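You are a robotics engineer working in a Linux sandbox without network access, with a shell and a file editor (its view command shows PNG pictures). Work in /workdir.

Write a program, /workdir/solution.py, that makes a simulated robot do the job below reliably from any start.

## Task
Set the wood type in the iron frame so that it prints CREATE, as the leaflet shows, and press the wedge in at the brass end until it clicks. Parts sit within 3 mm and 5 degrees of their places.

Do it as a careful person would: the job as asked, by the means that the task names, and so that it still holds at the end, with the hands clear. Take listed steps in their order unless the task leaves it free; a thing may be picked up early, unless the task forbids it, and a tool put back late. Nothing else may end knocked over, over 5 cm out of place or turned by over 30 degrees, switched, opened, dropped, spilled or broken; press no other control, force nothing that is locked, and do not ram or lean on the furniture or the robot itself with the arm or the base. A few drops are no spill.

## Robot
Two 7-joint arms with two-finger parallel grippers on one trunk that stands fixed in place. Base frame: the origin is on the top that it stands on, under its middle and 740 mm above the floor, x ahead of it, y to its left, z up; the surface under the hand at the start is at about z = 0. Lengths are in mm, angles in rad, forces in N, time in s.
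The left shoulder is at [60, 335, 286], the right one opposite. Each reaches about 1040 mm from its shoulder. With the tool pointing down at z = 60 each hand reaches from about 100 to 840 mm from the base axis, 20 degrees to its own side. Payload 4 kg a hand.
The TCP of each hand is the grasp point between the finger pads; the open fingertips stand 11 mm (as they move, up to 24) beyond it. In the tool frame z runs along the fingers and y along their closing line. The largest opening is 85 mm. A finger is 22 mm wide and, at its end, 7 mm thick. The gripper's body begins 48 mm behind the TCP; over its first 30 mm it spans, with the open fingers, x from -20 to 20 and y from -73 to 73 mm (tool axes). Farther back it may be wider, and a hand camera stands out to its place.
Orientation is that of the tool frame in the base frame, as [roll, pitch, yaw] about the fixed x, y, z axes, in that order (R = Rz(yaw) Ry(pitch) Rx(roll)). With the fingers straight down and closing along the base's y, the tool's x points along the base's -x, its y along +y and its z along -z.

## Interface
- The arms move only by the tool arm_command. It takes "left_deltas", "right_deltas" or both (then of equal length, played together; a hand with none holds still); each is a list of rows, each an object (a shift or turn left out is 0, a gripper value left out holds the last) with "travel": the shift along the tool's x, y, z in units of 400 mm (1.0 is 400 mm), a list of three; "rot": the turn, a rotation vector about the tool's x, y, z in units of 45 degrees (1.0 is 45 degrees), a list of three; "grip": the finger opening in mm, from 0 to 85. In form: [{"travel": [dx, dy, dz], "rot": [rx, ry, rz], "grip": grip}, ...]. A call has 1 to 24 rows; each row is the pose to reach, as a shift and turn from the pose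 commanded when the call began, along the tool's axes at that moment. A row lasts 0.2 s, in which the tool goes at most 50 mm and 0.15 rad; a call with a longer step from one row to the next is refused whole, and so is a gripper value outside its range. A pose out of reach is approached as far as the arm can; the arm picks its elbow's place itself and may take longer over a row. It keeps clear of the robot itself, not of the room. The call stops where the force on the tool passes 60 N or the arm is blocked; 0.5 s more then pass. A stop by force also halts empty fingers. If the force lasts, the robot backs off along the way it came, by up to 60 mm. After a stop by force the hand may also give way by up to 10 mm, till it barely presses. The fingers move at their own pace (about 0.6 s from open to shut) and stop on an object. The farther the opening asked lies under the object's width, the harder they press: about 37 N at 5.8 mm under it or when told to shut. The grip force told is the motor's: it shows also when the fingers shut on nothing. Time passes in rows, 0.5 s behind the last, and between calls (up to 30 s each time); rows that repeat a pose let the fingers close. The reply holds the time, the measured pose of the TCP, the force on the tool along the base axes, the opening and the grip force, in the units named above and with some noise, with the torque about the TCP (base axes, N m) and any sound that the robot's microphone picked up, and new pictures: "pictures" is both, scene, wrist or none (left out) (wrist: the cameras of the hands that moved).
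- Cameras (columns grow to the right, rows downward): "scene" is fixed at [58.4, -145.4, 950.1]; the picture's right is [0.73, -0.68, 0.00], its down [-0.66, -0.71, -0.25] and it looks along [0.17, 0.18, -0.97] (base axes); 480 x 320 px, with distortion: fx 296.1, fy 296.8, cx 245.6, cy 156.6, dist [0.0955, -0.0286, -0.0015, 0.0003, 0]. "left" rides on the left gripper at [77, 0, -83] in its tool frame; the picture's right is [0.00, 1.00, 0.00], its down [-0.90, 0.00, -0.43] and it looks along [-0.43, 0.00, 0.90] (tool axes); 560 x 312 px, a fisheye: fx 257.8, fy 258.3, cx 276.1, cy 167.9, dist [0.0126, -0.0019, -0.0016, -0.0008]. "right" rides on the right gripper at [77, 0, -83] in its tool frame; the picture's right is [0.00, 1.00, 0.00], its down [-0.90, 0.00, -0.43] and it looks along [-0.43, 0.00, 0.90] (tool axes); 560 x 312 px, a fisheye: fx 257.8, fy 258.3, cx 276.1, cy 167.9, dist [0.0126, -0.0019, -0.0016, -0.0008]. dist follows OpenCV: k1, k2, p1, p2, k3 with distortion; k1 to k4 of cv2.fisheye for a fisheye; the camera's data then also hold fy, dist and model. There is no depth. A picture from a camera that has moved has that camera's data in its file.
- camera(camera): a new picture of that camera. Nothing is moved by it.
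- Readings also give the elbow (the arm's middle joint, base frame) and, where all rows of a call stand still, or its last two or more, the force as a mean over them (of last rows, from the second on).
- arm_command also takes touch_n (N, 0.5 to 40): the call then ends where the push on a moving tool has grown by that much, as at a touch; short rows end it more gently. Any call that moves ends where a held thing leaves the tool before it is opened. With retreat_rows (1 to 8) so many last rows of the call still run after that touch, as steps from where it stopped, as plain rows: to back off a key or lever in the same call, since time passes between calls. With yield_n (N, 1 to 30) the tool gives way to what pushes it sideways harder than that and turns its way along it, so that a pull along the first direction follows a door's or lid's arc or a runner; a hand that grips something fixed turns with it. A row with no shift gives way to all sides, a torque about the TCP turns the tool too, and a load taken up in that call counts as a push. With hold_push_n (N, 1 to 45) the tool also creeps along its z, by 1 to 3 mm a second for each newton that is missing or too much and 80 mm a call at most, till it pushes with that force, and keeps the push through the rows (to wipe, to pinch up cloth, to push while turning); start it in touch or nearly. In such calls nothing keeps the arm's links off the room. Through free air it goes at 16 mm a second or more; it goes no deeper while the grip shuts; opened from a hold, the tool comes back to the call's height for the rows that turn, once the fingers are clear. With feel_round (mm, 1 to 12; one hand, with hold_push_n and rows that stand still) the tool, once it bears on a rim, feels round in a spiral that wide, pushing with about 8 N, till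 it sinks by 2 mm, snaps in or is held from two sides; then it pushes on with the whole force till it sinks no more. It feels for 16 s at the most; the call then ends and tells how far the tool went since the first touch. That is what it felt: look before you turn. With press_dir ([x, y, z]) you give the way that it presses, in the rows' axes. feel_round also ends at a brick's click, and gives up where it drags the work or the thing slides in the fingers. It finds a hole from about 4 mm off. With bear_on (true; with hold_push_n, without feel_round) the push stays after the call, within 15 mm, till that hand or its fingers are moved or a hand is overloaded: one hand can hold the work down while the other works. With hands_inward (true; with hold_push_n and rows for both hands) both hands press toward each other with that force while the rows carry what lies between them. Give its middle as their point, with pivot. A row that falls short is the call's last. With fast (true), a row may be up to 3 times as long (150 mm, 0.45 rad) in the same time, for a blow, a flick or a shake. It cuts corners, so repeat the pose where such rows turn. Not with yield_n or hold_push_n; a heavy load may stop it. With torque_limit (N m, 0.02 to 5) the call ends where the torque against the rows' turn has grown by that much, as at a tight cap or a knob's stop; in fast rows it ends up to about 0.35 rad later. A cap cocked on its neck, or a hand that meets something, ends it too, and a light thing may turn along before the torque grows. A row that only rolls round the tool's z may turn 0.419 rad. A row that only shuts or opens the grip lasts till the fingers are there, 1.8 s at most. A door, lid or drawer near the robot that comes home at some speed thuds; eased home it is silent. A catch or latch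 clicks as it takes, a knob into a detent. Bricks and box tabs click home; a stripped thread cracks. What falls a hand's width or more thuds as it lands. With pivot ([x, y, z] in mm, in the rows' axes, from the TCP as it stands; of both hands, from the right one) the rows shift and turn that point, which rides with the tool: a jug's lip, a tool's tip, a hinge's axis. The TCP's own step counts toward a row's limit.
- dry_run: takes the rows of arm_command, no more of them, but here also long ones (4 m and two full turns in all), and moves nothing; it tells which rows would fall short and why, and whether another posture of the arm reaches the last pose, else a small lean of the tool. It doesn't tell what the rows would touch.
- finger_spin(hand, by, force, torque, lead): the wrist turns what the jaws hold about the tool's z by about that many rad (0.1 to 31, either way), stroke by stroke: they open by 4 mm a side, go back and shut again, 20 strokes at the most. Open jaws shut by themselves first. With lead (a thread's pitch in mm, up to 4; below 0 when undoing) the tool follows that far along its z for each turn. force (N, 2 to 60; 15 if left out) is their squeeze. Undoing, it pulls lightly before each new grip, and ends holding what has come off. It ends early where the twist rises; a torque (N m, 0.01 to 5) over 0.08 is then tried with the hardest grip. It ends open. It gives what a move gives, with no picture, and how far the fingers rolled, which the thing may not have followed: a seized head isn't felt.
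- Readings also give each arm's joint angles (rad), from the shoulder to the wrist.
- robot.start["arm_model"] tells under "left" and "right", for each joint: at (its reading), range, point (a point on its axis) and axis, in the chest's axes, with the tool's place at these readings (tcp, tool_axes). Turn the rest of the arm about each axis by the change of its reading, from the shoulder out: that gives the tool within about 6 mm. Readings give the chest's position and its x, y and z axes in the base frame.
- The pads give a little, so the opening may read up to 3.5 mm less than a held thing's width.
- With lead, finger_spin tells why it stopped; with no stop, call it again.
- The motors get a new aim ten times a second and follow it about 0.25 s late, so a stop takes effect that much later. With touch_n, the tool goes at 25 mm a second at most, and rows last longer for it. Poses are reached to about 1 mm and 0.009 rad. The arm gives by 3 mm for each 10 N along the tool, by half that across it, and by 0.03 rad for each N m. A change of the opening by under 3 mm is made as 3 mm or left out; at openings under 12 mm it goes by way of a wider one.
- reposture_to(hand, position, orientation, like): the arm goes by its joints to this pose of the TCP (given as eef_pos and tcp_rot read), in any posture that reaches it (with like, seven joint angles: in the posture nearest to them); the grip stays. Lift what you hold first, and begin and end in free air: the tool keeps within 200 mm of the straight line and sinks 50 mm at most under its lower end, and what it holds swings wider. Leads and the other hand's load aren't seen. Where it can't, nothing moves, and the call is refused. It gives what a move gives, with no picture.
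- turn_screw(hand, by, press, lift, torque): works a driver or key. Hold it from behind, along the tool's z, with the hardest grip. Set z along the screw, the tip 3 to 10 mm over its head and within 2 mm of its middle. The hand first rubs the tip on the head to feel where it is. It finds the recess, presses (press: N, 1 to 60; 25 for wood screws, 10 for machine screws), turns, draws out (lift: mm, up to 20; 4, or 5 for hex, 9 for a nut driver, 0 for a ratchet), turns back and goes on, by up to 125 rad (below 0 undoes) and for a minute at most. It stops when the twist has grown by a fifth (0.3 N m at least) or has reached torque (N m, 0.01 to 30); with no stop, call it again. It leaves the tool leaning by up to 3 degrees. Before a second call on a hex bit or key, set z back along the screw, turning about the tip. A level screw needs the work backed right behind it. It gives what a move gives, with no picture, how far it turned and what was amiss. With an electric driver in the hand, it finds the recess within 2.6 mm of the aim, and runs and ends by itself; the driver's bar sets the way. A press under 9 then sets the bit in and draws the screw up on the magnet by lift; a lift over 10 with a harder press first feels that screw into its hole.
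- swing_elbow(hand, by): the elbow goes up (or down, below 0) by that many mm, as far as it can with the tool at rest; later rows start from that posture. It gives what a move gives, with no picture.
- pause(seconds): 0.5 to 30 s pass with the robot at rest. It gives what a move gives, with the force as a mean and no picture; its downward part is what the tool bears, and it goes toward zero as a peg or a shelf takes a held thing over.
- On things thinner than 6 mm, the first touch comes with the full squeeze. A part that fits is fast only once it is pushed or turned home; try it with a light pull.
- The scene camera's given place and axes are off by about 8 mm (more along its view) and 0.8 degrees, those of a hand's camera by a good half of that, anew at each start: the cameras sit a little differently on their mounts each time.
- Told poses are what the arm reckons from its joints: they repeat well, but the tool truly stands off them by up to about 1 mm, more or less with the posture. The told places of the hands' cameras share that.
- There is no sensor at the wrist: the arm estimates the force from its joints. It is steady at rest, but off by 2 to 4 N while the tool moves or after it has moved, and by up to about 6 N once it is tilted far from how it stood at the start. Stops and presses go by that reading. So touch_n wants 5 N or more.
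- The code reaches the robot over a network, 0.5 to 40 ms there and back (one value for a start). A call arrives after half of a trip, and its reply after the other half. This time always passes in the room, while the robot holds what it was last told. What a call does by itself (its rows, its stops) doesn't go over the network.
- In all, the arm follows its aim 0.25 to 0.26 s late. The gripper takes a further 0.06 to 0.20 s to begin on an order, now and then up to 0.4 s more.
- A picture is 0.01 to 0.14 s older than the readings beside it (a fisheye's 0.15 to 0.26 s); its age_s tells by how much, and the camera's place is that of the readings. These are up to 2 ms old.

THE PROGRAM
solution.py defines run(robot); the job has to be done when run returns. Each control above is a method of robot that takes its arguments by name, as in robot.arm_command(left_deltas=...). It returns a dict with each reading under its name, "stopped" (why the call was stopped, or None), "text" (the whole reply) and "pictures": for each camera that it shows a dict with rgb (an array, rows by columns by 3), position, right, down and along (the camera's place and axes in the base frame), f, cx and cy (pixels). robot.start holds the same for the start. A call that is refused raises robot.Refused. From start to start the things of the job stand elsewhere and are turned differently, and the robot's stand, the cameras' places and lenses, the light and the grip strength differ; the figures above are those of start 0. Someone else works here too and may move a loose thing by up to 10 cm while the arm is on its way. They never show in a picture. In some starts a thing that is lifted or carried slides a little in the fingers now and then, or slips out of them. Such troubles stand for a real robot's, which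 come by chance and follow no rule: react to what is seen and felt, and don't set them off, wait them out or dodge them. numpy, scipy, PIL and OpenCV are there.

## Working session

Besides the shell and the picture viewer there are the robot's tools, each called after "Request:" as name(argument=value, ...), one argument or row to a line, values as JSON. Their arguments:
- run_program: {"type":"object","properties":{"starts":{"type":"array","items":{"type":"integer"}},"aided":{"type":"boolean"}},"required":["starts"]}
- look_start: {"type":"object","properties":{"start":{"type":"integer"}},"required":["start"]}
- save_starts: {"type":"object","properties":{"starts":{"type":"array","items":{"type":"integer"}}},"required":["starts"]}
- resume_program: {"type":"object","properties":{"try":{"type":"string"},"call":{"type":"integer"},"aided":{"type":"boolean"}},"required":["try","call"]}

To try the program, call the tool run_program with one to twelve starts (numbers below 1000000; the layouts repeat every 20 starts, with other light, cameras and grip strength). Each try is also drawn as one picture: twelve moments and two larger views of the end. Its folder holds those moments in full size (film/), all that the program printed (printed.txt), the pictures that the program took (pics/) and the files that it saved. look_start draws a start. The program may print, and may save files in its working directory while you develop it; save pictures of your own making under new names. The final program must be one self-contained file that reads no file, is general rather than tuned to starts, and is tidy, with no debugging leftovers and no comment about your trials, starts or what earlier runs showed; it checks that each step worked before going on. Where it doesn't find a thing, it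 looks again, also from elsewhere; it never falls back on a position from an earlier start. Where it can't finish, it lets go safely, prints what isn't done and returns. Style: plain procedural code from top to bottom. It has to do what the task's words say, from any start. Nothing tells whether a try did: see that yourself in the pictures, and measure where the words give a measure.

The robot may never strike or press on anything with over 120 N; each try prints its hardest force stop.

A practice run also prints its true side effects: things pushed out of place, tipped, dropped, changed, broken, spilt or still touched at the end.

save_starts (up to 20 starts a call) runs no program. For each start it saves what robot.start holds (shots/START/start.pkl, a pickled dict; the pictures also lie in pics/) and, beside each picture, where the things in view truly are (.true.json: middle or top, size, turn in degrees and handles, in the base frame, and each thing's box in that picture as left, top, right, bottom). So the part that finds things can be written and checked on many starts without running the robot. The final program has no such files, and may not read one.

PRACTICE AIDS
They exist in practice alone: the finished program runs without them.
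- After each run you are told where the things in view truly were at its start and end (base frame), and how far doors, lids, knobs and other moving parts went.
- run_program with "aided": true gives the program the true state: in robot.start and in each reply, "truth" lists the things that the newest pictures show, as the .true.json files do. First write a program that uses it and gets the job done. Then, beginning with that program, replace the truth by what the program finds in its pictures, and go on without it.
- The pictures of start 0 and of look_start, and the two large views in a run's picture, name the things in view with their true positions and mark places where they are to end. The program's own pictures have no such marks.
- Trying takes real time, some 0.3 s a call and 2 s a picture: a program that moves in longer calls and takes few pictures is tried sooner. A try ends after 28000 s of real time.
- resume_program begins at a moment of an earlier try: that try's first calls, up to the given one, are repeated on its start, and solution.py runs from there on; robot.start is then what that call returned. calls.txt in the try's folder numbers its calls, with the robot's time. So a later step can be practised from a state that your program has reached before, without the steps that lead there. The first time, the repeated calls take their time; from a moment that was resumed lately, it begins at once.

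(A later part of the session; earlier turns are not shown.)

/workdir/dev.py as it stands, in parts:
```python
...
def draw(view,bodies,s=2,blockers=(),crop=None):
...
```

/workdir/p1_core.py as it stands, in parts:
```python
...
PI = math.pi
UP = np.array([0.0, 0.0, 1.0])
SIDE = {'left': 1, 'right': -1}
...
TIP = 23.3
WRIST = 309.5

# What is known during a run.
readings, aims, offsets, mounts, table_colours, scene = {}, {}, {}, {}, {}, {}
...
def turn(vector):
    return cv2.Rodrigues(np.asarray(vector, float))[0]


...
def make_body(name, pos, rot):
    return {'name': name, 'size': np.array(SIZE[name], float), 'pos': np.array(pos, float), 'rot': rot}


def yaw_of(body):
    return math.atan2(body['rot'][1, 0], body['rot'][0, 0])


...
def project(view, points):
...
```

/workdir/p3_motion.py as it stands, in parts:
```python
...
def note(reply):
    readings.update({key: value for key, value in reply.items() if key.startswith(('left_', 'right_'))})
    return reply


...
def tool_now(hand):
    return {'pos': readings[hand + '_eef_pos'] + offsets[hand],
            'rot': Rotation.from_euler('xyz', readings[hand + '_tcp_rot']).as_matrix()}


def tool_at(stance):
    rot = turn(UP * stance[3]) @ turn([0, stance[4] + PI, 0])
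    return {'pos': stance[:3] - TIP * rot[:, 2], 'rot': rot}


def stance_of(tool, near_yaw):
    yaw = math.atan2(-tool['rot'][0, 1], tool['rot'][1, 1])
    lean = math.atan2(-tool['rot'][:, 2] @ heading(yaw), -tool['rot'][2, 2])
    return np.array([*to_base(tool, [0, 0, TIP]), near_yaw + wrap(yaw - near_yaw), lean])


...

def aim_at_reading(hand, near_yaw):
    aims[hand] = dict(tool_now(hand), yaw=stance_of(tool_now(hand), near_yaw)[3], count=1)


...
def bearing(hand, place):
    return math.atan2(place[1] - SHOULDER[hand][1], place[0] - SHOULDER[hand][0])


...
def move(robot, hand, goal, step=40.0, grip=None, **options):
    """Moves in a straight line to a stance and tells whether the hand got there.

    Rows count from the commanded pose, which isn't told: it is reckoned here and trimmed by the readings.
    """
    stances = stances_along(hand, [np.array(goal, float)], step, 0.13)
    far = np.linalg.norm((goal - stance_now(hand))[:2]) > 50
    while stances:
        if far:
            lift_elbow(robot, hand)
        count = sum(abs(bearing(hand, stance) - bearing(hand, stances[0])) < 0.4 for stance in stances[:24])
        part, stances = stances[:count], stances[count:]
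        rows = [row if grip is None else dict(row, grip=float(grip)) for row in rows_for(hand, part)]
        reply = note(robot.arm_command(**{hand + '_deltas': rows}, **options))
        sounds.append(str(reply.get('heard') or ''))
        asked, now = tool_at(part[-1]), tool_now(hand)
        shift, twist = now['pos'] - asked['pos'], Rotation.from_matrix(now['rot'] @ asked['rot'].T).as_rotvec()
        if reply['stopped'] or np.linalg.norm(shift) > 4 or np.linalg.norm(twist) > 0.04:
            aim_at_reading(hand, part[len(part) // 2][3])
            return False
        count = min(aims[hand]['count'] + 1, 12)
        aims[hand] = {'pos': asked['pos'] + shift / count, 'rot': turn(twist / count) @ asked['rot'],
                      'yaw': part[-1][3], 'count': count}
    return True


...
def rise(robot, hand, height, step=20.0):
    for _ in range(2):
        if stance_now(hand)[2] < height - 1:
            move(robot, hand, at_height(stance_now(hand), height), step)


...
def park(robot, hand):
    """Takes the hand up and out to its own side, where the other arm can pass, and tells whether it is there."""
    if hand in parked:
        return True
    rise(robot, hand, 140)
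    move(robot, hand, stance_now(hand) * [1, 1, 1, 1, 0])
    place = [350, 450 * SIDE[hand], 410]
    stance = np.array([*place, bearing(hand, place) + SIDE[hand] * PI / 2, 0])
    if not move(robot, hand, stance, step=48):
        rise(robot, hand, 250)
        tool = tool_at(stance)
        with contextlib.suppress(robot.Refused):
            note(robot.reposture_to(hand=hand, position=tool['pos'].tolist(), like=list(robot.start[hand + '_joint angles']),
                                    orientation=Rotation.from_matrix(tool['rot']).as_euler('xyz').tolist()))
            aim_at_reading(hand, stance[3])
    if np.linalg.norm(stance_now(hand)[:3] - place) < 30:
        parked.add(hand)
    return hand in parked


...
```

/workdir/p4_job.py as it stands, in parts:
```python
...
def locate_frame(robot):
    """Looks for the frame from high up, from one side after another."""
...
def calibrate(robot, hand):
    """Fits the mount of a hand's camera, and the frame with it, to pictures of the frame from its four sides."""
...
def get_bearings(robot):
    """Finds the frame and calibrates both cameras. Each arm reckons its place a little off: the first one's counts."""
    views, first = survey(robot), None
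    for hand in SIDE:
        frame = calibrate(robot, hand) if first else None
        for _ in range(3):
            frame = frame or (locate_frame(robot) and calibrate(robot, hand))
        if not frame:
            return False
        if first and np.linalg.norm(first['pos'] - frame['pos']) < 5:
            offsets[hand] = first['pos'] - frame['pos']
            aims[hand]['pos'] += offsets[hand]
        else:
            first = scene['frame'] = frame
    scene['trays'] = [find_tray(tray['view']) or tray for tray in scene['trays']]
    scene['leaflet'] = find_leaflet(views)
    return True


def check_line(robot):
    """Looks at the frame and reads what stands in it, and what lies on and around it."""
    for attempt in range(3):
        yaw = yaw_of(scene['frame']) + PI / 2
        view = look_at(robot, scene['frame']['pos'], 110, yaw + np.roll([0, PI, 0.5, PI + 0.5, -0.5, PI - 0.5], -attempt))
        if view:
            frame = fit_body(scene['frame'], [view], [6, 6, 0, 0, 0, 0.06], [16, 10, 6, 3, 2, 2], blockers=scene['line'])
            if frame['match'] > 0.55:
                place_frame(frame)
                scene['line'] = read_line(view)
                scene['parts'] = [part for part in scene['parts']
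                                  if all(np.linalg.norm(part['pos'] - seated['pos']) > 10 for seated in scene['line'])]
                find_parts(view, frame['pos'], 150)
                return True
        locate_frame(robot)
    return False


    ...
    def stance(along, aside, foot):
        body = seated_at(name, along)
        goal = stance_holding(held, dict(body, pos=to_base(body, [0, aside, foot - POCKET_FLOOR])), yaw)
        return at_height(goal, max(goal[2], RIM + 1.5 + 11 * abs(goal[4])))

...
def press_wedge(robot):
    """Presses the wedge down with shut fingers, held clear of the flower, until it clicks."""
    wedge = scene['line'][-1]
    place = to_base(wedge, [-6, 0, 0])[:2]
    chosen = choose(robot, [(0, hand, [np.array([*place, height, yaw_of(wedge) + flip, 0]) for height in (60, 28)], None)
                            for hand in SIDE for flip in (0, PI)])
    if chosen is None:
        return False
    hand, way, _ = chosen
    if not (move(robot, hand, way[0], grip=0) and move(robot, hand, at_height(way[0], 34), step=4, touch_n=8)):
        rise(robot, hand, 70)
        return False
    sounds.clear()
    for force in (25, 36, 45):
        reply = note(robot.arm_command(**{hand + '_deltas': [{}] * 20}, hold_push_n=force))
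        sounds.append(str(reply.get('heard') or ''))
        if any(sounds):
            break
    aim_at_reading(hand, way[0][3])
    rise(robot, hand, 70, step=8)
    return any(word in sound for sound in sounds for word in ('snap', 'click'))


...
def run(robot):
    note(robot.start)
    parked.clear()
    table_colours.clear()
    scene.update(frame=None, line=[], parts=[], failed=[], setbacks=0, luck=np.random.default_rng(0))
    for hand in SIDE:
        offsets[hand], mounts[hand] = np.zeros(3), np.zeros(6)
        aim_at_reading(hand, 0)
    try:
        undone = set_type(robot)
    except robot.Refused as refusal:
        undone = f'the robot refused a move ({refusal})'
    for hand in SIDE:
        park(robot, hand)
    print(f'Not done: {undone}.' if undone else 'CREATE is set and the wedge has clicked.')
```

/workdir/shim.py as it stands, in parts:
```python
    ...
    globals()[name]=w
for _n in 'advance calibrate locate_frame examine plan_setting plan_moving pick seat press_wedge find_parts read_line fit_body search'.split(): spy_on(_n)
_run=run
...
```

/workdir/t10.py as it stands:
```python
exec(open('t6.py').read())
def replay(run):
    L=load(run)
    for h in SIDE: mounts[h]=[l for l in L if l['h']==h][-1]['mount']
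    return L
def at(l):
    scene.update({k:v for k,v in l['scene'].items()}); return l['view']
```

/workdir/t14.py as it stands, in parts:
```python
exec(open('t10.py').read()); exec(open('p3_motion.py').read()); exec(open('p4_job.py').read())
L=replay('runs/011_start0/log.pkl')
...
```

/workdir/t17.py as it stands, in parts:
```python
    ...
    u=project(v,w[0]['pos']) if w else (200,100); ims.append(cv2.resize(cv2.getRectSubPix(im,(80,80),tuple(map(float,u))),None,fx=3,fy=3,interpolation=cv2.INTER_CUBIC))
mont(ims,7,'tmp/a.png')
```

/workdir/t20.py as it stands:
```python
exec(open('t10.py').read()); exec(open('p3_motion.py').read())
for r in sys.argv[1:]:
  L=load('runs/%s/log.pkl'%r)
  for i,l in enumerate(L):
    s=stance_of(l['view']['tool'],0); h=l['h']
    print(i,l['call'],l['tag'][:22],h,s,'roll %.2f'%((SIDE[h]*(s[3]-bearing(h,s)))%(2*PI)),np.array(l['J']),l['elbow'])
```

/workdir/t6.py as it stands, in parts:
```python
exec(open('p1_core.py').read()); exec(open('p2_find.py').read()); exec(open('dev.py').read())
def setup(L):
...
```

```bash
cd /workdir && python - <<'E'
s=open('p3_motion.py').read()
s=s.replace("""    if not move(robot, hand, stance, step=48):
        rise(robot, hand, 250)
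        tool = tool_at(stance)
        with contextlib.suppress(robot.Refused):
            note(robot.reposture_to(hand=hand, position=tool['pos'].tolist(), like=list(robot.start[hand + '_joint angles']),
""","""    if not move(robot, hand, stance, step=48) or np.abs(np.subtract(readings[hand + '_joint angles'], EASY_POSTURE)).max() > 1.7:
        rise(robot, hand, 250)
        tool = tool_at(stance)
        with contextlib.suppress(robot.Refused):
            note(robot.reposture_to(hand=hand, position=tool['pos'].tolist(), like=EASY_POSTURE,
""")
s=s.replace("""def aim_at_reading(hand, near_yaw):
    aims[hand] = dict(tool_now(hand), yaw=stance_of(tool_now(hand), near_yaw)[3], count=1)
""","""def aim_at_reading(hand):
    \"\"\"Takes the pose that is read for the commanded one; the last joint tells how far the wrist is wound.\"\"\"
    tool = tool_now(hand)
    near_yaw = bearing(hand, tool['pos']) + SIDE[hand] * (PI - readings[hand + '_joint angles'][6])
    aims[hand] = dict(tool, yaw=stance_of(tool, near_yaw)[3], count=1)
""")
s=s.replace("aim_at_reading(hand, part[len(part) // 2][3])","aim_at_reading(hand)").replace("aim_at_reading(hand, stance[3])","aim_at_reading(hand)")
open('p3_motion.py','w').write(s)
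s=open('p4_job.py').read()
s=s.replace("aim_at_reading(hand, way[0][3])","aim_at_reading(hand)").replace("aim_at_reading(hand, 0)","aim_at_reading(hand)")
s=s.replace("""        for _ in range(3):
            frame = frame or (locate_frame(robot) and calibrate(robot, hand))
""","""        for attempt in range(3):
            if not frame and attempt:
                park(robot, hand)
            frame = frame or (locate_frame(robot) and calibrate(robot, hand))
""")
open('p4_job.py','w').write(s)
s=open('p1_core.py').read()
s=s.replace("WRIST = 309.5\n","WRIST = 309.5\nEASY_POSTURE = [-0.3, 0.1, 0.0, 1.5, 0.0, 1.5, 1.6]\n")
open('p1_core.py','w').write(s)
s=open('shim.py').read()
s=s.replace("for _n in '","""_park=park
def park(robot,hand):
    was=hand in parked; r=_park(robot,hand)
    if not was: print('    swing park',hand,r,np.array(readings[hand+'_joint angles']))
    return r
for _n in '""")
open('shim.py','w').write(s)
E
for s in 5 0 3 12; do echo == $s; grep -v swing runs/014_start$s/printed.txt | grep -v "fit \|^  line\|advance\|dry:\|seat True\|^  pick \[\|plan_setting\|find_parts" | cut -c1-170 | head -60; done
```

```text
== 5
  locate_frame True
  calibrate frame(306.4 49.4 9.0 138° m0.95 s0.76)
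  calibrate frame(306.5 48.5 9.0 138° m0.94 s0.76)
  examine R(350.4 277.7 16.6 -107° m0.87 s0.94)
     truth letter r block [351.0, 277.0, 17.0] -106.0 tilt 0
  plan_moving right [350.4 277.7  14.1  -0.3   0. ] -> [350.  150.    8.1  -2.1   0. ] gap 42
TRUTH []
  examine wedge(355.1 -236.5 16.5 -90° m0.76)
     truth red wedge [356.0, -238.0, 16.0] -90.0 tilt 0
  plan_moving left [ 356.4 -236.5   14.4   -0.    -0.6] -> [ 350.7 -251.4   22.1    2.     0.7] gap 30
TRUTH [('red wedge', [348.0, -245.0, 21.0], 90)]
  examine T(363.4 -165.1 16.6 73° m0.75 s0.95)
     truth letter t block [364.0, -166.0, 17.0] 74.0 tilt 0
  plan_moving right [ 362.8 -164.9   15.9   -0.3    0.7] -> [410.5  90.   17.7  -0.1  -0.6] gap 40
TRUTH [('letter t block', [404.0, 89.0, 16.0], 90), ('red wedge', [348.0, -245.0, 21.0], 90)]
TOPPLED at call 258
STEP #258 C pic 32 setbacks 0
STEP #289 R pic 35 setbacks 0
STEP #320 E pic 38 setbacks 0
STEP #352 A pic 41 setbacks 0
STEP #375 T pic 44 setbacks 0
  examine T(403.7 89.6 15.8 -94° up[-0.0, 1.0, -0.0] m0.74) face[-1.   0.1 -0. ]
     truth letter t block [404.0, 89.0, 16.0] 86.0 tilt 90
  plan_moving right [405.3  89.5  13.9  -3.2   0.7] -> [371.3 130.1  12.9   0.   -0.6] gap 40
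    >#422 put_down r the force on the tool changed by as much as was as  [359.1, 128.8, 34.7] [0.0, 1.1, 0.1] 
STEP #435 T pic 51 setbacks 0
STEP #459 E pic 54 setbacks 0
STEP #491 flower pic 57 setbacks 0
  plan_moving None
STEP #491 flower pic 57 setbacks 1
  examine flower(358.3 349.1 16.1 99° m0.90 s0.95)
     truth flower block [359.0, 348.0, 17.0] -81.0 tilt 0
STEP #539 wedge pic 64 setbacks 0
  examine wedge(347.3 -244.8 21.5 -153° up[-0.0, 1.0, -0.0] m0.80) face[-0.5  0.9 -0. ]
     truth red wedge [348.0, -245.0, 21.0] 26.0 tilt 90
  plan_moving left [ 348.  -246.2   19.6    2.     0.7] -> [ 391.3 -210.1   18.7   -0.1   -0.6] gap 30
STEP #594 wedge pic 71 setbacks 0
  examine wedge(390.9 -208.9 16.5 87° m0.76)
     truth red wedge [392.0, -210.0, 16.0] -93.0 tilt 0
    >#647 press_wedge r None snap [371.5, -9.8, 52.8] [-2.9, -3.5, 24.7] 25
  press_wedge True
CREATE is set and the wedge has clicked.
pictures 79 cpu 49 widest elbow {'left': 446.0, 'right': 431.2}
..........................................................................................................................................................................
== 0
  locate_frame True
  calibrate frame(238.8 -22.4 9.0 -20° m0.91 s0.86)
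  calibrate frame(238.9 -23.7 9.0 -20° m0.89 s0.86)
    WIDE #124 park left [73.1, 558.0, 639.2] [350.0, 450.2, 433.3] [ 1.6 -0.6  1.1  1.5  0.6  1.9  0.8]
  examine R(319.5 231.4 17.2 -96° m0.79 s0.93)
     truth letter r block [320.0, 230.0, 17.0] -96.0 tilt 0
  plan_moving right [319.5 231.4  14.7  -3.3   0. ] -> [310.  110.    8.   -1.5   0. ] gap 42
    >#138 put_down r the held thing left the tool; the commanded pose i  [310.2, 108.8, 95.1] [-1.3, 2.5, 1.3] 
TRUTH []
  examine wedge(298.6 -233.6 16.5 94° m0.69)
     truth red wedge [299.0, -235.0, 16.0] -85.0 tilt 0
  plan_moving left [ 298.6 -233.6   14.     1.6    0. ] -> [ 290.  -230.    14.     3.3    0. ] gap 47
TRUTH []
  examine T(301.1 -161.7 16.9 79° m0.69 s0.93)
     truth letter t block [301.0, -163.0, 17.0] 79.0 tilt 0
  plan_moving right [ 301.  -162.1   14.4   -1.8   -0.2] -> [390.4 -50.1   8.5  -0.2  -0.2] gap 48
    >#236 put_down r the force on the tool changed by as much as was as  [386.9, -50.6, 33.8] [-1.9, 0.3, 2.5] 
TRUTH []
TOPPLED at call 252
STEP #252 C pic 32 setbacks 0
STEP #283 R pic 35 setbacks 0
STEP #313 E pic 38 setbacks 0
STEP #338 A pic 41 setbacks 0
STEP #370 T pic 44 setbacks 0
STEP #395 E pic 47 setbacks 0
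STEP #418 flower pic 50 setbacks 0
STEP #442 wedge pic 53 setbacks 0
  examine wedge(291.0 -228.8 16.5 -174° m0.70)
     truth red wedge [291.0, -230.0, 16.0] 7.0 tilt 0
    >#511 press_wedge l None snap [156.3, 6.3, 52.8] [-3.0, 4.4, 24.3] 25
  press_wedge True
CREATE is set and the wedge has clicked.
pictures 61 cpu 29 widest elbow {'left': 558.2, 'right': 445.8}
..........................................................................................................................................................................
== 3
  locate_frame True
  calibrate frame(288.4 11.3 9.0 -75° m0.93 s0.77)
  calibrate frame(288.3 12.7 9.0 -75° m0.94 s0.77)
  examine A(226.6 207.9 17.5 -88° m0.79 s0.94)
     truth letter a block [226.0, 209.0, 17.0] -88.0 tilt 0
  plan_moving right [226.6 209.5  15.6  -1.5   0.7] -> [371.3  70.   14.   -0.   -0.6] gap 48
TRUTH [('letter a block', [363.0, 72.0, 14.0], 90)]
  examine A(364.9 70.4 13.3 178° up[1.0, 0.0, -0.0] m0.78) face[-1.  0. -0.]
     truth letter a block [363.0, 72.0, 14.0] -163.0 tilt 90
  plan_moving right [364.9  70.4  10.8  -1.6   0. ] -> [370.   70.   11.   -1.6   0. ] gap 37
TRUTH [('letter a block', [370.0, 72.0, 14.0], 90)]
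  examine C(246.3 -172.6 17.3 -86° m0.76 s0.92)
     truth letter c block [245.0, -171.0, 17.0] -87.0 tilt 0
  plan_moving left [ 246.4 -174.2   15.4    1.6    0.7] -> [391.3 -49.9  12.6   0.1  -0.6] gap 48
TRUTH [('letter c block', [386.0, -51.0, 12.0], 90), ('letter a block', [370.0, 72.0, 14.0], 90)]
TOPPLED at call 253
STEP #253 C pic 33 setbacks 0
  examine C(372.1 70.1 15.2 144° up[1.0, -0.02, -0.03] m0.70) face[-1.  0. -0.]
     truth letter a block [370.0, 72.0, 14.0] -164.0 tilt 90
  plan_moving right [373.4  70.1  13.1  -0.   -0.6] -> [370.1  71.6  12.2  -1.6   0.7] gap 48
STEP #311 C pic 42 setbacks 0
  examine C(386.9 -51.8 12.3 -174° up[-0.0, 0.0, -1.0] m0.54)
     truth letter c block [386.0, -51.0, 12.0] 6.0 tilt 90
  plan_moving left [388.5 -51.6  10.4   3.3   0.7] -> [390.7 -48.9  12.6   1.   -0.6] gap 48
STEP #388 C pic 50 setbacks 0
STEP #427 R pic 53 setbacks 0
STEP #462 E pic 56 setbacks 0
  pick None
STEP #490 E pic 59 setbacks 1
  examine E(293.2 -209.2 17.0 -107° m0.80 s0.93)
     truth letter e block [292.0, -208.0, 17.0] -107.0 tilt 0
STEP #541 A pic 66 setbacks 0
STEP #565 T pic 69 setbacks 0
STEP #599 T pic 72 setbacks 1
  examine T(325.2 -178.3 16.4 79° m0.70 s0.96)
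     truth letter t block [324.0, -177.0, 17.0] 79.0 tilt 0
STEP #677 T pic 79 setbacks 2
  examine T(326.6 -178.1 16.4 79° m0.68 s0.95)
     truth letter t block [326.0, -177.0, 17.0] 79.0 tilt 0
    >#720 put_down r the force on the tool changed by as much as was as  [326.0, -178.2, 38.3] [1.1, -1.6, 2.0] 
STEP #745 T pic 86 setbacks 3
  examine T(326.7 -178.1 17.0 80° m0.74 s0.95)
     truth letter t block [326.0, -177.0, 17.0] 79.0 tilt 0
  pick None
STEP #802 T pic 92 setbacks 4
  examine T(326.8 -178.3 17.3 80° m0.68 s0.96)
     truth letter t block [326.0, -177.0, 17.0] 79.0 tilt 0
  pick None
STEP #860 T pic 98 setbacks 5
  examine T(326.9 -178.1 17.6 79° m0.66 s0.93)
     truth letter t block [326.0, -177.0, 17.0] 79.0 tilt 0
STEP #931 E pic 105 setbacks 0
STEP #967 flower pic 108 setbacks 0
STEP #999 wedge pic 111 setbacks 0
  examine wedge(322.7 -250.0 16.5 96° m0.70)
     truth red wedge [322.0, -248.0, 16.0] -85.0 tilt 0
    >#1065 press_wedge l None  [265.8, 94.9, 52.8] [-2.0, 5.0, 25.7] 25
    >#1066 press_wedge l None snap [265.8, 94.9, 52.8] [-3.1, 6.6, 36.8] 36
  press_wedge True
CREATE is set and the wedge has clicked.
== 12
  locate_frame True
  calibrate frame(210.8 47.1 9.0 20° m0.94 s0.81)
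  calibrate frame(212.5 47.9 9.0 19° m0.93 s0.81)
  examine E(239.8 -224.3 16.7 -97° m0.84 s0.92)
     truth letter e block [240.0, -224.0, 17.0] -97.0 tilt 0
  plan_moving left [ 239.8 -224.9   15.9    1.5    0.7] -> [390.3 -29.6  12.8   1.   -0.6] gap 48
TRUTH [('letter e block', [387.0, -35.0, 11.0], 90)]
  examine E(386.8 -35.1 11.0 -122° up[-0.0, 0.0, -1.0] m0.46)
     truth letter e block [420.0, 19.0, 11.0] 52.0 tilt 90
  plan_moving left [386.8 -35.1   8.5   1.    0. ] -> [390.  -30.    8.    2.3   0. ] gap 48
TRUTH [('letter e block', [420.0, 19.0, 11.0], 90)]
  examine flower(312.6 255.3 16.6 101° m0.80 s0.94)
     truth flower block [313.0, 256.0, 17.0] -79.0 tilt 0
  plan_moving right [312.4 255.9  15.8  -1.4   0.7] -> [350.5 290.1  18.    0.2  -0.6] gap 48
TRUTH [('letter e block', [420.0, 19.0, 11.0], 90), ('flower block', [349.0, 290.0, 16.0], 90)]
TOPPLED at call 272
STEP #272 C pic 34 setbacks 0
STEP #301 R pic 37 setbacks 0
STEP #324 E pic 40 setbacks 0
STEP #347 A pic 43 setbacks 0
STEP #370 T pic 46 setbacks 0
STEP #396 E pic 49 setbacks 0
  examine E(348.9 289.6 15.3 -169° up[1.0, 0.0, -0.0] m0.81) face[-1.  -0.2 -0. ]
     truth flower block [349.0, 290.0, 16.0] 119.0 tilt 90
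  plan_moving right [349.4 289.7  14.4   0.2  -0.6] -> [350.3 290.6  18.7  -2.    0.7] gap 48
STEP #462 E pic 56 setbacks 0
  examine E(419.8 19.2 10.6 -128° up[1.0, 0.0, -0.0] m0.78) face[-0.6 -0.8 -0. ]
     truth letter e block [420.0, 19.0, 11.0] 52.0 tilt 90
  plan_moving right [419.8  19.2   8.1  -0.7   0. ] -> [370.   50.    8.5  -3.5   0. ] gap 37
STEP #525 E pic 63 setbacks 1
  examine E(371.6 47.7 11.1 67° up[-1.0, 0.0, 0.0] m0.71) face[0.4 0.9 0. ]
     truth letter e block [372.0, 49.0, 11.0] -114.0 tilt 90
  plan_moving left [371.   46.3   9.2   1.2   0.7] -> [371.3  50.3  11.3   0.2  -0.6] gap 48
STEP #597 E pic 72 setbacks 0
STEP #621 flower pic 75 setbacks 0
STEP #650 wedge pic 78 setbacks 0
  examine wedge(317.8 -219.9 16.5 103° m0.73)
     truth red wedge [318.0, -219.0, 16.0] -77.0 tilt 0
    >#704 press_wedge r None snap [129.8, 19.5, 53.3] [-4.5, -4.9, 25.0] 25
  press_wedge True
CREATE is set and the wedge has clicked.
pictures 86 cpu 66 widest elbow {'left': 493.1, 'right': 461.1}
..........................................................................................................................................................................
```

```bash
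cd /workdir && sed -n '/STEP #565/,/STEP #931/p' runs/014_start3/printed.txt | grep -v swing | cut -c1-170; sed -n '/STEP #459/,/STEP #539/p' runs/014_start5/printed.txt | grep -v swing | cut -c1-200;  grep -B12 -A3 WIDE runs/014_start0/printed.txt | cut -c1-170
```

```text
STEP #565 T pic 69 setbacks 0
  plan_setting right [ 322.8 -180.5   14.    -1.7    0. ] -> [282.3  32.5  16.   -4.4  -0. ] gap 48
     fit pick T [0.5 0.2] -0.7° m0.80
  pick [ 323.8 -179.1   14.    -1.8    0. ]
  find_parts N(239.9 -314.8 16.5 -85° s0.89) T(325.6 -178.2 16.5 80° s0.93) wedge(322.3 -250.5 16.5 0°)
    dry: r row 6 (row 6: joint 6, 7 at its end (1 is at the shoulder); short by 17.0 mm and 3.491 rad; another posture of
     fit check_line frame [-0.1  0.3] -0.1° m0.83
  line C+0 R+0 E-1 A-0
  advance False
STEP #599 T pic 72 setbacks 1
  examine T(325.2 -178.3 16.4 79° m0.70 s0.96)
     truth letter t block [324.0, -177.0, 17.0] 79.0 tilt 0
  plan_setting right [ 324.9 -179.8   14.    -1.8    0. ] -> [282.6  32.6  16.   -4.4  -0. ] gap 48
     fit pick T [ 0.6 -0.1] -0.2° m0.75
  pick [ 325.1 -179.3   14.    -1.8    0. ]
  find_parts N(239.9 -314.8 16.5 -85° s0.90) T(326.8 -178.2 16.5 80° s0.93) wedge(322.3 -250.3 16.5 0°)
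    dry: r row 7 (row 7: joint 6, 7 at its end (1 is at the shoulder); short by 15.0 mm and 3.438 rad; another posture of
     fit check_line frame [ 0.2 -0.1] -0.0° m0.83
  line C-1 R+0 E-1 A-1
  advance False
STEP #677 T pic 79 setbacks 2
  examine T(326.6 -178.1 16.4 79° m0.68 s0.95)
     truth letter t block [326.0, -177.0, 17.0] 79.0 tilt 0
  plan_setting right [ 326.4 -179.6   14.    -1.8    0. ] -> [282.5  32.4  16.   -4.4  -0. ] gap 48
     fit pick T [0.4 0.1] -0.1° m0.83
  pick [ 326.3 -179.1   14.    -1.8    0. ]
    >#720 put_down r the force on the tool changed by as much as was as  [326.0, -178.2, 38.3] [1.1, -1.6, 2.0] 
  find_parts N(240.6 -315.5 16.5 -85° s0.88) T(326.9 -177.7 16.5 80° s0.91) wedge(321.6 -250.9 16.5 0°)
    dry: r row 7, 8 (row 7: joint 6, 7 at its end (1 is at the shoulder); short by 14.0 mm and 3.037 rad; another posture
     fit check_line frame [-0.   0.1] 0.0° m0.86
  line C+0 R+0 E-1 A-0
  advance False
STEP #745 T pic 86 setbacks 3
  examine T(326.7 -178.1 17.0 80° m0.74 s0.95)
     truth letter t block [326.0, -177.0, 17.0] 79.0 tilt 0
  plan_setting right [ 326.4 -179.6   14.    -4.9    0. ] -> [282.5  32.5  16.   -1.3  -0. ] gap 48
  pick None
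  find_parts N(240.6 -314.7 16.5 -80° s0.86) T(327.3 -178.3 16.5 80° s0.89) wedge(322.2 -250.9 16.5 0°)
    dry: r row 7 (row 7: joint 6, 7 at its end (1 is at the shoulder); short by 15.0 mm and 2.635 rad; another posture of
     fit check_line frame [0.1 0.2] 0.0° m0.83
  line C+0 R+0 E-1 A-0
  advance False
STEP #802 T pic 92 setbacks 4
    dry: l row 7, 8, 9 (row 7: joint 7 at its end (1 is at the shoulder); short by 2.0 mm and 0.733 rad; another posture 
  examine T(326.8 -178.3 17.3 80° m0.68 s0.96)
     truth letter t block [326.0, -177.0, 17.0] 79.0 tilt 0
  plan_setting right [ 326.6 -179.4   14.    -4.9   -0.1] -> [282.8  32.2  16.   -1.3  -0.1] gap 48
  pick None
  find_parts N(240.0 -314.6 16.5 -85° s0.88) T(326.9 -178.3 16.5 80° s0.91) wedge(322.0 -250.6 16.5 0°)
    dry: r row 7, 8 (row 7: joint 6, 7 at its end (1 is at the shoulder); short by 15.0 mm and 3.019 rad; another posture
     fit check_line frame [ 0.  -0.3] 0.0° m0.82
  line C+0 R+0 E-1 A-0
  advance False
STEP #860 T pic 98 setbacks 5
  examine T(326.9 -178.1 17.6 79° m0.66 s0.93)
     truth letter t block [326.0, -177.0, 17.0] 79.0 tilt 0
    dry: r row 6 (row 6: joint 6, 7 at its end (1 is at the shoulder); short by 2.0 mm and 0.14 rad; another posture of t
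    dry: r row 6, 7, 11, 17 (row 6: joint 6, 7 at its end (1 is at the shoulder); short by 3.0 mm and 0.279 rad; another 
    dry: r row 7, 8 (row 7: joint 6, 7 at its end (1 is at the shoulder); short by 27.0 mm and 0.332 rad; another posture
    dry: r row 7, 8, 9 (row 7: joint 6, 7 at its end (1 is at the shoulder); short by 31.0 mm and 0.367 rad; another post
  plan_setting left [ 326.6 -179.9   14.     4.5   -0.1] -> [282.4  32.7  16.    1.8  -0.1] gap 48
     fit pick T [ 0.8 -0.3] -0.7° m0.80
  pick [ 326.8 -180.1   14.     4.5   -0.1]
     fit seat T [ 0.2 -0.4] 0.0° m0.58
     fit seat frame [-0.  -0.2] -0.1° m0.94
  seat True
     fit check_line frame [ 0.1 -0. ] 0.1° m0.85
  line C-1 R+0 E-1 A-0 T-2
  advance True
STEP #931 E pic 105 setbacks 0
STEP #459 E pic 54 setbacks 0
  plan_setting left [274.3 356.6  14.    3.1  -0.1] -> [340.5  18.5  16.   -0.7  -0.1] gap 48
     fit pick E [0.4 0.5] 1.2° m0.84
  pick [273.7 356.3  14.    3.   -0.1]
     fit seat E [ 1.3 -0.1] 0.0° m0.73
     fit seat frame [-0.  -0.1] -0.2° m0.94
  seat True
     fit check_line frame [-0.2 -0.2] 0.0° m0.90
  line C-1 R-0 E-1 A-1 T-1 E-3
  advance True
STEP #491 flower pic 57 setbacks 0
  plan_setting None
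  plan_moving None
  advance False
STEP #491 flower pic 57 setbacks 1
  examine flower(358.3 349.1 16.1 99° m0.90 s0.95)
     truth flower block [359.0, 348.0, 17.0] -81.0 tilt 0
    dry: l row 10, 11, 12 (row 10: joint 6, 7 at its end (1 is at the shoulder); short by 4.0 mm and 0.541 rad; another p
  plan_setting left [357.7 352.6  14.    1.7   0. ] -> [357.    3.9  16.   -0.7  -0. ] gap 48
     fit pick flower [ 0.3 -0.1] 0.2° m0.93
  pick [357.7 352.3  14.    1.7   0. ]
     fit seat flower [ 0.7 -0.4] 0.0° m0.87
     fit seat frame [-0. -0.] 0.0° m0.97
  seat True
     fit check_line frame [ 0.  -0.1] 0.0° m0.91
  line C-1 R-0 E-1 A-1 T-1 E-1 f-1
  advance True
STEP #539 wedge pic 64 setbacks 0
    swing l [33.0, 104.9, 640.0] -> [84.0, 127.9, 653.8] [ 0.2 -0.1  0.1]
  calibrate frame(238.8 -22.4 9.0 -20° m0.91 s0.86)
    swing l [50.1, 138.2, 660.0] -> [117.0, 177.9, 674.1] [ 0.1  0.1 -0.3]
    swing l [27.1, 444.9, 688.9] -> [25.0, 346.0, 704.9] [ 0.  -0.5 -0.3]
    swing r [265.8, -230.9, 638.9] -> [247.1, -216.9, 645.9] [0.1 0.1 0.2]
    dry: r row 7, 8 (row 7: the arm would meet the robot's body; short by 0.0 mm and 0.227 rad; another posture of the ar
  calibrate frame(238.9 -23.7 9.0 -20° m0.89 s0.86)
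    swing r [255.0, -271.0, 653.9] -> [215.0, -257.0, 670.0] [ 0.1  0.3 -0.2]
  find_parts K(234.7 365.3 16.5 -95° s0.92) A(239.7 223.5 16.5 -80° s0.90) R(319.7 230.4 16.5 -95° s0.93) E(232.2 295.6 16.5 5° s0.87) flower(314.9 302.6 16.5 110° s0.93)
  find_parts N(214.4 -296.4 16.5 -85° s0.86) E(220.5 -226.0 16.5 -105° s0.88) T(301.3 -161.5 16.5 80° s0.89) C(223.3 -154.8 16.5 -90° s0.90) wedge(299.3 -235.0 16.5 0°)
    swing l [77.2, 180.0, 679.1] -> [88.0, 231.1, 694.2] [0.1 0.1 0. ]
    swing l [51.0, 444.1, 690.9] -> [46.1, 423.2, 696.0] [ 0.3 -0.9 -0.3]
    WIDE #124 park left [73.1, 558.0, 639.2] [350.0, 450.2, 433.3] [ 1.6 -0.6  1.1  1.5  0.6  1.9  0.8]
    swing r [288.1, -163.3, 598.1] -> [245.0, -143.9, 614.9] [ 0.7 -0.8  0.7]
  examine R(319.5 231.4 17.2 -96° m0.79 s0.93)
     truth letter r block [320.0, 230.0, 17.0] -96.0 tilt 0
```

```bash
cd /workdir && python t20.py 014_start3 | sed -n '60,103p' | cut -c1-190; sed -n '/STEP #565/,/STEP #599/p' runs/014_start3/printed.txt | cut -c1-250
```

```text
59 494 look_at/<genexpr>/exam left [ 307.91 -209.32   75.      0.06    0.  ] roll 1.21 [ 0.94  0.9  -0.41  1.21  0.36  1.1   1.71] [259.9, 67.9, 547.8]
60 499 look_at/<genexpr>/exam left [ 291.72 -195.5    74.6     1.63   -0.  ] roll 2.79 [ 1.2   0.82  0.1   1.31 -0.09  1.02  0.42] [174.9, 45.0, 573.0]
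61 503 look_at/<genexpr>/exam left [ 277.5  -211.46   74.9    -3.08    0.  ] roll 4.39 [ 1.43  0.87  0.49  1.28 -0.41  1.09 -0.96] [111.1, 10.0, 554.9]
62 516 look_at/<genexpr>/exam right [ 293.11 -225.42   75.1    -1.51    0.  ] roll 1.95 [ 1.31  0.48  1.19  2.43  2.39 -0.67 -1.04] [120.0, -139.9, 657.0]
63 521 pick/advance right [ 293.58 -206.94   64.8    -1.86   -0.  ] roll 2.36 [ 1.09  0.39  0.77  2.4   2.57 -0.52 -1.71] [143.2, -186.1, 671.9]
64 530 seat/advance right [294.64  -9.35  50.6   -1.31   0.  ] roll 2.25 [ 1.25  0.58  0.44  2.    2.74 -0.64 -1.86] [137.9, -111.0, 637.0]
65 541 look_at/check_line/adv right [296.27  13.67 110.2    0.27   0.  ] roll 0.71 [ 1.3   0.5   0.47  1.88  2.85 -0.84 -0.41] [118.9, -135.9, 655.0]
66 545 pick/advance right [370.59  74.93  61.1   -1.57  -0.  ] roll 2.49 [ 1.42  0.87  0.89  1.6   2.39 -1.05 -1.88] [116.0, -11.0, 553.9]
67 554 seat/advance right [288.22  12.64  50.7   -1.3   -0.  ] roll 2.29 [ 1.29  0.6   0.43  1.95  2.75 -0.67 -1.92] [133.0, -101.0, 630.8]
68 565 look_at/check_line/adv right [296.66  13.81 109.6    0.27  -0.  ] roll 0.71 [ 1.3   0.5   0.46  1.88  2.85 -0.83 -0.41] [120.0, -137.0, 654.9]
69 571 pick/advance right [ 322.61 -180.83   64.6    -1.75    0.  ] roll 2.28 [ 0.78  0.39  0.34  2.29  2.88 -0.5  -1.99] [178.0, -220.0, 674.1]
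70 589 look_at/look_again/adv right [ 323.86 -179.57  150.3     2.29    0.  ] roll 4.52 [ 1.41  1.27  2.15  2.17  2.16 -1.83 -3.05] [139.0, 65.9, 406.1]
71 599 look_at/check_line/adv right [279.72   9.16 109.9   -2.88   0.  ] roll 3.88 [ 1.73  1.51  2.11  1.93  1.84 -2.05 -2.6 ] [6.9, 87.0, 304.1]
72 614 look_at/<genexpr>/exam left [ 325.46 -163.11   74.9     1.56   -0.  ] roll 2.64 [ 1.25  0.8   0.33  1.37 -0.28  1.01  0.71] [160.0, 42.9, 576.0]
73 618 look_at/<genexpr>/exam left [ 310.5  -178.43   75.      3.13    0.  ] roll 4.25 [ 1.47  0.88  0.69  1.36 -0.59  1.1  -0.68] [98.9, 5.9, 552.0]
74 631 look_at/<genexpr>/exam right [ 325.85 -193.72   74.4    -1.58   -0.  ] roll 2.07 [ 1.29  0.55  1.12  2.3   2.38 -0.73 -1.2 ] [129.0, -118.0, 641.7]
75 636 look_at/<genexpr>/exam right [ 341.32 -178.56   75.1    -0.01   -0.  ] roll 0.52 [ 0.85  0.4   0.45  2.23  2.83 -0.58 -0.17] [174.2, -209.1, 673.1]
76 640 pick/advance right [ 325.46 -179.42   65.     -1.75    0.  ] roll 2.28 [ 1.22  0.52  0.94  2.29  2.43 -0.66 -1.49] [141.1, -133.8, 648.9]
77 659 look_at/look_again/adv right [ 324.31 -180.78  150.3     2.14   -0.  ] roll 4.67 [ 1.29  1.42  2.3   2.17  2.16 -2.05 -3.06] [189.1, 67.0, 343.9]
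78 669 look_at/check_line/adv right [284.66  -9.18 114.3   -3.    -0.  ] roll 3.97 [ 1.76  1.37  1.98  1.97  1.93 -1.86 -2.7 ] [-5.9, 78.0, 363.9]
79 684 look_at/<genexpr>/exam left [ 329.11 -162.8    75.1     1.39   -0.  ] roll 2.47 [ 1.29  0.81  0.4   1.38 -0.34  1.02  0.93] [150.9, 37.0, 574.2]
80 688 look_at/<genexpr>/exam left [ 311.39 -174.94   75.7     2.97    0.  ] roll 4.08 [ 1.51  0.9   0.78  1.37 -0.65  1.13 -0.47] [88.0, -1.0, 545.0]
81 701 look_at/<genexpr>/exam right [ 323.97 -193.1    74.9    -1.75   -0.  ] roll 2.24 [ 1.26  0.51  1.06  2.3   2.43 -0.71 -1.43] [133.1, -131.2, 650.0]
82 706 look_at/<genexpr>/exam right [ 341.35 -181.67   75.2    -0.18   -0.  ] roll 0.68 [ 0.82  0.39  0.42  2.23  2.85 -0.57 -0.36] [176.2, -213.9, 673.8]
83 710 pick/advance right [ 326.42 -179.86   65.7    -1.76   -0.  ] roll 2.28 [ 1.16  0.49  0.86  2.29  2.5  -0.63 -1.57] [148.1, -149.0, 654.8]
84 729 look_at/look_again/adv right [ 326.18 -178.71  149.6     2.57   -0.  ] roll 4.24 [ 1.56  0.92  1.86  2.17  2.26 -1.41 -3.06] [78.0, 8.0, 536.0]
85 737 look_at/check_line/adv right [281.17   8.89 108.9   -2.88   0.  ] roll 3.87 [ 1.85  1.11  1.69  1.93  2.04 -1.51 -2.77] [-30.9, 39.1, 465.9]
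86 752 look_at/<genexpr>/exam left [ 336.98 -165.88   74.9     0.79   -0.  ] roll 1.86 [ 1.24  0.82  0.34  1.35 -0.28  1.02  1.5 ] [163.9, 39.9, 571.9]
87 756 look_at/<genexpr>/exam left [ 316.74 -166.22   75.2     2.36   -0.  ] roll 3.46 [ 1.47  0.87  0.72  1.39 -0.59  1.1   0.12] [98.8, 8.0, 554.0]
88 771 look_at/<genexpr>/exam right [ 316.23 -188.44   75.3    -2.35   -0.  ] roll 2.87 [ 1.13  0.41  0.8   2.31  2.61 -0.6  -2.26] [142.0, -176.0, 668.8]
89 776 look_at/<genexpr>/exam right [ 337.59 -188.06   74.9    -0.78   -0.  ] roll 1.27 [ 0.81  0.38  0.43  2.25  2.85 -0.56 -0.94] [175.0, -217.9, 674.8]
90 786 look_at/look_again/adv right [ 327.99 -182.85  150.1     2.97   -0.  ] roll 3.83 [ 1.43  1.19  2.08  2.16  2.17 -1.74 -2.43] [129.0, 57.1, 436.1]
91 794 look_at/check_line/adv right [280.8    9.15 109.3   -2.88  -0.  ] roll 3.88 [ 1.83  0.88  1.43  1.93  2.2  -1.25 -2.94] [-13.1, -9.1, 549.2]
92 809 look_at/<genexpr>/exam left [ 340.31 -169.41   74.9     0.54    0.  ] roll 1.61 [ 1.15  0.81  0.17  1.32 -0.14  1.02  1.65] [191.0, 52.1, 573.9]
93 813 look_at/<genexpr>/exam left [ 320.05 -164.42   75.1     2.11   -0.  ] roll 3.20 [ 1.39  0.83  0.57  1.39 -0.47  1.05  0.29] [122.0, 21.9, 565.8]
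94 818 look_at/<genexpr>/exam left [ 315.02 -185.13   74.6    -2.6     0.  ] roll 4.79 [ 1.42  0.87  0.61  1.33 -0.51  1.1  -1.29] [115.0, 10.0, 553.0]
95 833 look_at/<genexpr>/exam right [ 335.34 -191.64   74.9    -1.03    0.  ] roll 1.51 [ 1.17  0.49  0.94  2.27  2.49 -0.68 -0.79] [146.1, -147.0, 655.1]
96 844 look_at/look_again/adv right [ 327.64 -182.96  150.2     2.61    0.  ] roll 4.19 [ 1.42  1.22  2.1   2.17  2.17 -1.77 -2.77] [134.0, 61.0, 425.0]
97 852 look_at/check_line/adv right [280.77   9.31 109.3   -2.88  -0.01] roll 3.88 [ 1.84  1.07  1.64  1.93  2.07 -1.46 -2.81] [-29.0, 31.0, 484.2]
98 869 look_at/<genexpr>/exam left [ 341.65 -172.4    74.9     0.34   -0.  ] roll 1.40 [ 1.26  0.84  0.38  1.31 -0.32  1.05  1.97] [162.9, 33.1, 565.2]
99 873 look_at/<genexpr>/exam left [ 322.44 -163.49   74.8     1.91   -0.  ] roll 2.99 [ 1.48  0.88  0.76  1.4  -0.63  1.11  0.61] [97.1, 3.8, 549.1]
100 878 look_at/<genexpr>/exam left [ 313.11 -182.56   74.9    -2.8     0.  ] roll 4.59 [ 1.5   0.91  0.78  1.34 -0.65  1.15 -0.99] [90.1, -5.0, 539.0]
101 892 look_at/<genexpr>/exam right [ 331.67 -192.36   75.2    -1.24   -0.  ] roll 1.72 [ 1.25  0.54  1.07  2.28  2.41 -0.73 -0.9 ] [137.1, -124.0, 644.9]
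102 911 pick/advance left [ 327.01 -179.37   64.87   -1.75   -0.12] roll 5.62 [ 1.3   0.81  0.47  1.46 -0.54  0.91 -2.04] [147.0, 36.9, 575.1]
STEP #565 T pic 69 setbacks 0
  plan_setting right [ 322.8 -180.5   14.    -1.7    0. ] -> [282.3  32.5  16.   -4.4  -0. ] gap 48
    swing r [131.9, -130.9, 648.8] -> [179.1, -224.8, 675.1] [ 0.2  0.1 -0.5]
     fit pick T [0.5 0.2] -0.7° m0.80
  pick [ 323.8 -179.1   14.    -1.8    0. ]
    swing r [44.9, 89.1, 245.0] -> [46.1, 89.0, 245.1] [ 0.2 -0.5  0.1]
    swing r [117.1, 55.0, 448.0] -> [160.0, -196.1, 671.8] [0.6 0.5 0.3]
  find_parts N(239.9 -314.8 16.5 -85° s0.89) T(325.6 -178.2 16.5 80° s0.93) wedge(322.3 -250.5 16.5 0°)
    swing r [139.0, 65.9, 406.1] -> [139.0, 65.9, 406.1] [ 0.   0.  -0.1]
    dry: r row 6 (row 6: joint 6, 7 at its end (1 is at the shoulder); short by 17.0 mm and 3.491 rad; another posture of
    swing r [139.0, 65.9, 406.1] -> [139.0, 65.9, 406.1] [0. 0. 0.]
    swing r [139.0, 65.9, 406.1] -> [139.0, 65.9, 406.1] [0. 0. 0.]
    swing r [-7.2, 77.9, 366.9] -> [-5.9, 77.9, 367.9] [ 0.2 -0.1  0.1]
     fit check_line frame [-0.1  0.3] -0.1° m0.83
  line C+0 R+0 E-1 A-0
  advance False
STEP #599 T pic 72 setbacks 1
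```

```bash
cd /workdir && cat > t21.py <<'E'
exec(open('t10.py').read())
L=replay('runs/%s/log.pkl'%sys.argv[1])
for i in map(int,sys.argv[2:]):
    print(i,L[i]['tag'],[(p['name'],p['pos'].round().tolist(),round(math.degrees(yaw_of(p)))) for p in L[i]['scene']['parts']])
E
python t21.py 014_start5 17 31 53 56 57; grep -n find_parts runs/014_start5/printed.txt | cut -c1-250
```

```text
17 look_at/<genexpr>/examine [('N', [266.0, -293.0, 16.0], -90), ('E', [278.0, -224.0, 16.0], -110), ('T', [364.0, -165.0, 16.0], 75), ('C', [286.0, -152.0, 16.0], -95), ('wedge', [356.0, -238.0, 16.0], 0), ('K', [291.0, 426.0, 16.0], -105), ('A', [271.0, 284.0, 16.0], -90), ('R', [351.0, 277.0, 16.0], -105), ('E', [277.0, 356.0, 16.0], -5), ('flower', [359.0, 349.0, 16.0], 100)]
31 look_at/look_again/advance/set_type [('C', [287.0, -152.0, 16.0], -90), ('N', [267.0, -293.0, 16.0], -90), ('E', [278.0, -224.0, 16.0], -110), ('wedge', [349.0, -242.0, 16.0], 0), ('A', [271.0, 285.0, 16.0], -95), ('R', [349.0, 149.0, 10.0], 150), ('K', [291.0, 426.0, 16.0], -105), ('E', [277.0, 356.0, 16.0], -5), ('flower', [359.0, 349.0, 16.0], 100)]
53 look_at/check_line/advance [('flower', [514.0, 210.0, 10.0], 65), ('N', [267.0, -293.0, 16.0], -90), ('wedge', [349.0, -242.0, 16.0], 0), ('K', [291.0, 426.0, 16.0], -105), ('E', [277.0, 356.0, 16.0], -5), ('flower', [359.0, 349.0, 16.0], 100)]
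56 look_at/check_line/advance [('flower', [514.0, 210.0, 10.0], 65), ('N', [267.0, -293.0, 16.0], -90), ('wedge', [349.0, -242.0, 16.0], 0), ('K', [291.0, 426.0, 16.0], -105), ('flower', [359.0, 349.0, 16.0], 100)]
57 look_at/<genexpr>/examine [('N', [267.0, -293.0, 16.0], -90), ('wedge', [349.0, -242.0, 16.0], 0), ('K', [291.0, 426.0, 16.0], -105), ('flower', [359.0, 349.0, 16.0], 100), ('flower', [514.0, 210.0, 10.0], 65)]
11:  find_parts K(290.8 425.7 16.5 -105° s0.91) A(270.9 284.4 16.5 -90° s0.91) R(351.2 277.1 16.5 -105° s0.90) E(277.1 356.4 16.5 -5° s0.89) flower(358.9 349.2 16.5 100° s0.94)
13:  find_parts N(266.0 -293.0 16.5 -90° s0.84) E(277.7 -223.7 16.5 -110° s0.87) T(363.5 -165.4 16.5 75° s0.90) C(286.0 -151.7 16.5 -95° s0.89) wedge(355.9 -237.7 16.5 0°)
28:  find_parts A(271.1 284.9 16.5 -95° s0.92) R(349.1 149.2 10.5 150° s0.96)
38:  find_parts T(363.0 -165.9 16.5 75° s0.92) C(286.6 -152.3 16.5 -90° s0.90) N(266.5 -293.0 16.5 -90° s0.93) E(278.4 -224.1 16.5 -110° s0.93) wedge(348.8 -241.9 16.5 0°)
46:  find_parts R(348.4 148.7 10.5 150° s0.96) stray(404.5 92.5 10.5 0°)
69:  find_parts stray(412.4 94.4 10.5 0°)
103:  find_parts T(369.7 129.5 10.5 -90° s0.96) flower(514.1 210.4 10.5 65° s0.78)
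160:  find_parts wedge(392.4 -209.0 16.5 0°)
```

```bash
cd /workdir && cat > t22.py <<'E'
exec(open('t10.py').read())
L=replay('runs/014_start5/log.pkl')
l=L[49]; v=at(l); print(l['tag'],l['pose'][0],scene['leaflet'][0][130:220:6],scene['leaflet'][1][130:220:6])
im=draw(v,[make_body('flower',[514,210,10.5],turn(UP*1.1))],s=2)
P=np.stack([scene['leaflet'][1],scene['leaflet'][0],0*scene['leaflet'][0]],1)
for u in project(v,P): cv2.circle(im,tuple((u*2).astype(int)),2,(255,0,0),-1)
cv2.imwrite('tmp/a.png',im[:,:,::-1])
E
python t22.py
```

```text
look_at/look_again/advance [371.13 129.45 173.4 ] [-80. -56. -32.  -8.  16.  40.  64.  88. 112. 136. 160. 184. 208. 232. 256.] [518. 518. 518. 518. 518. 518. 518. 518. 518. 518. 518. 522. 522. 522. 522.]
```

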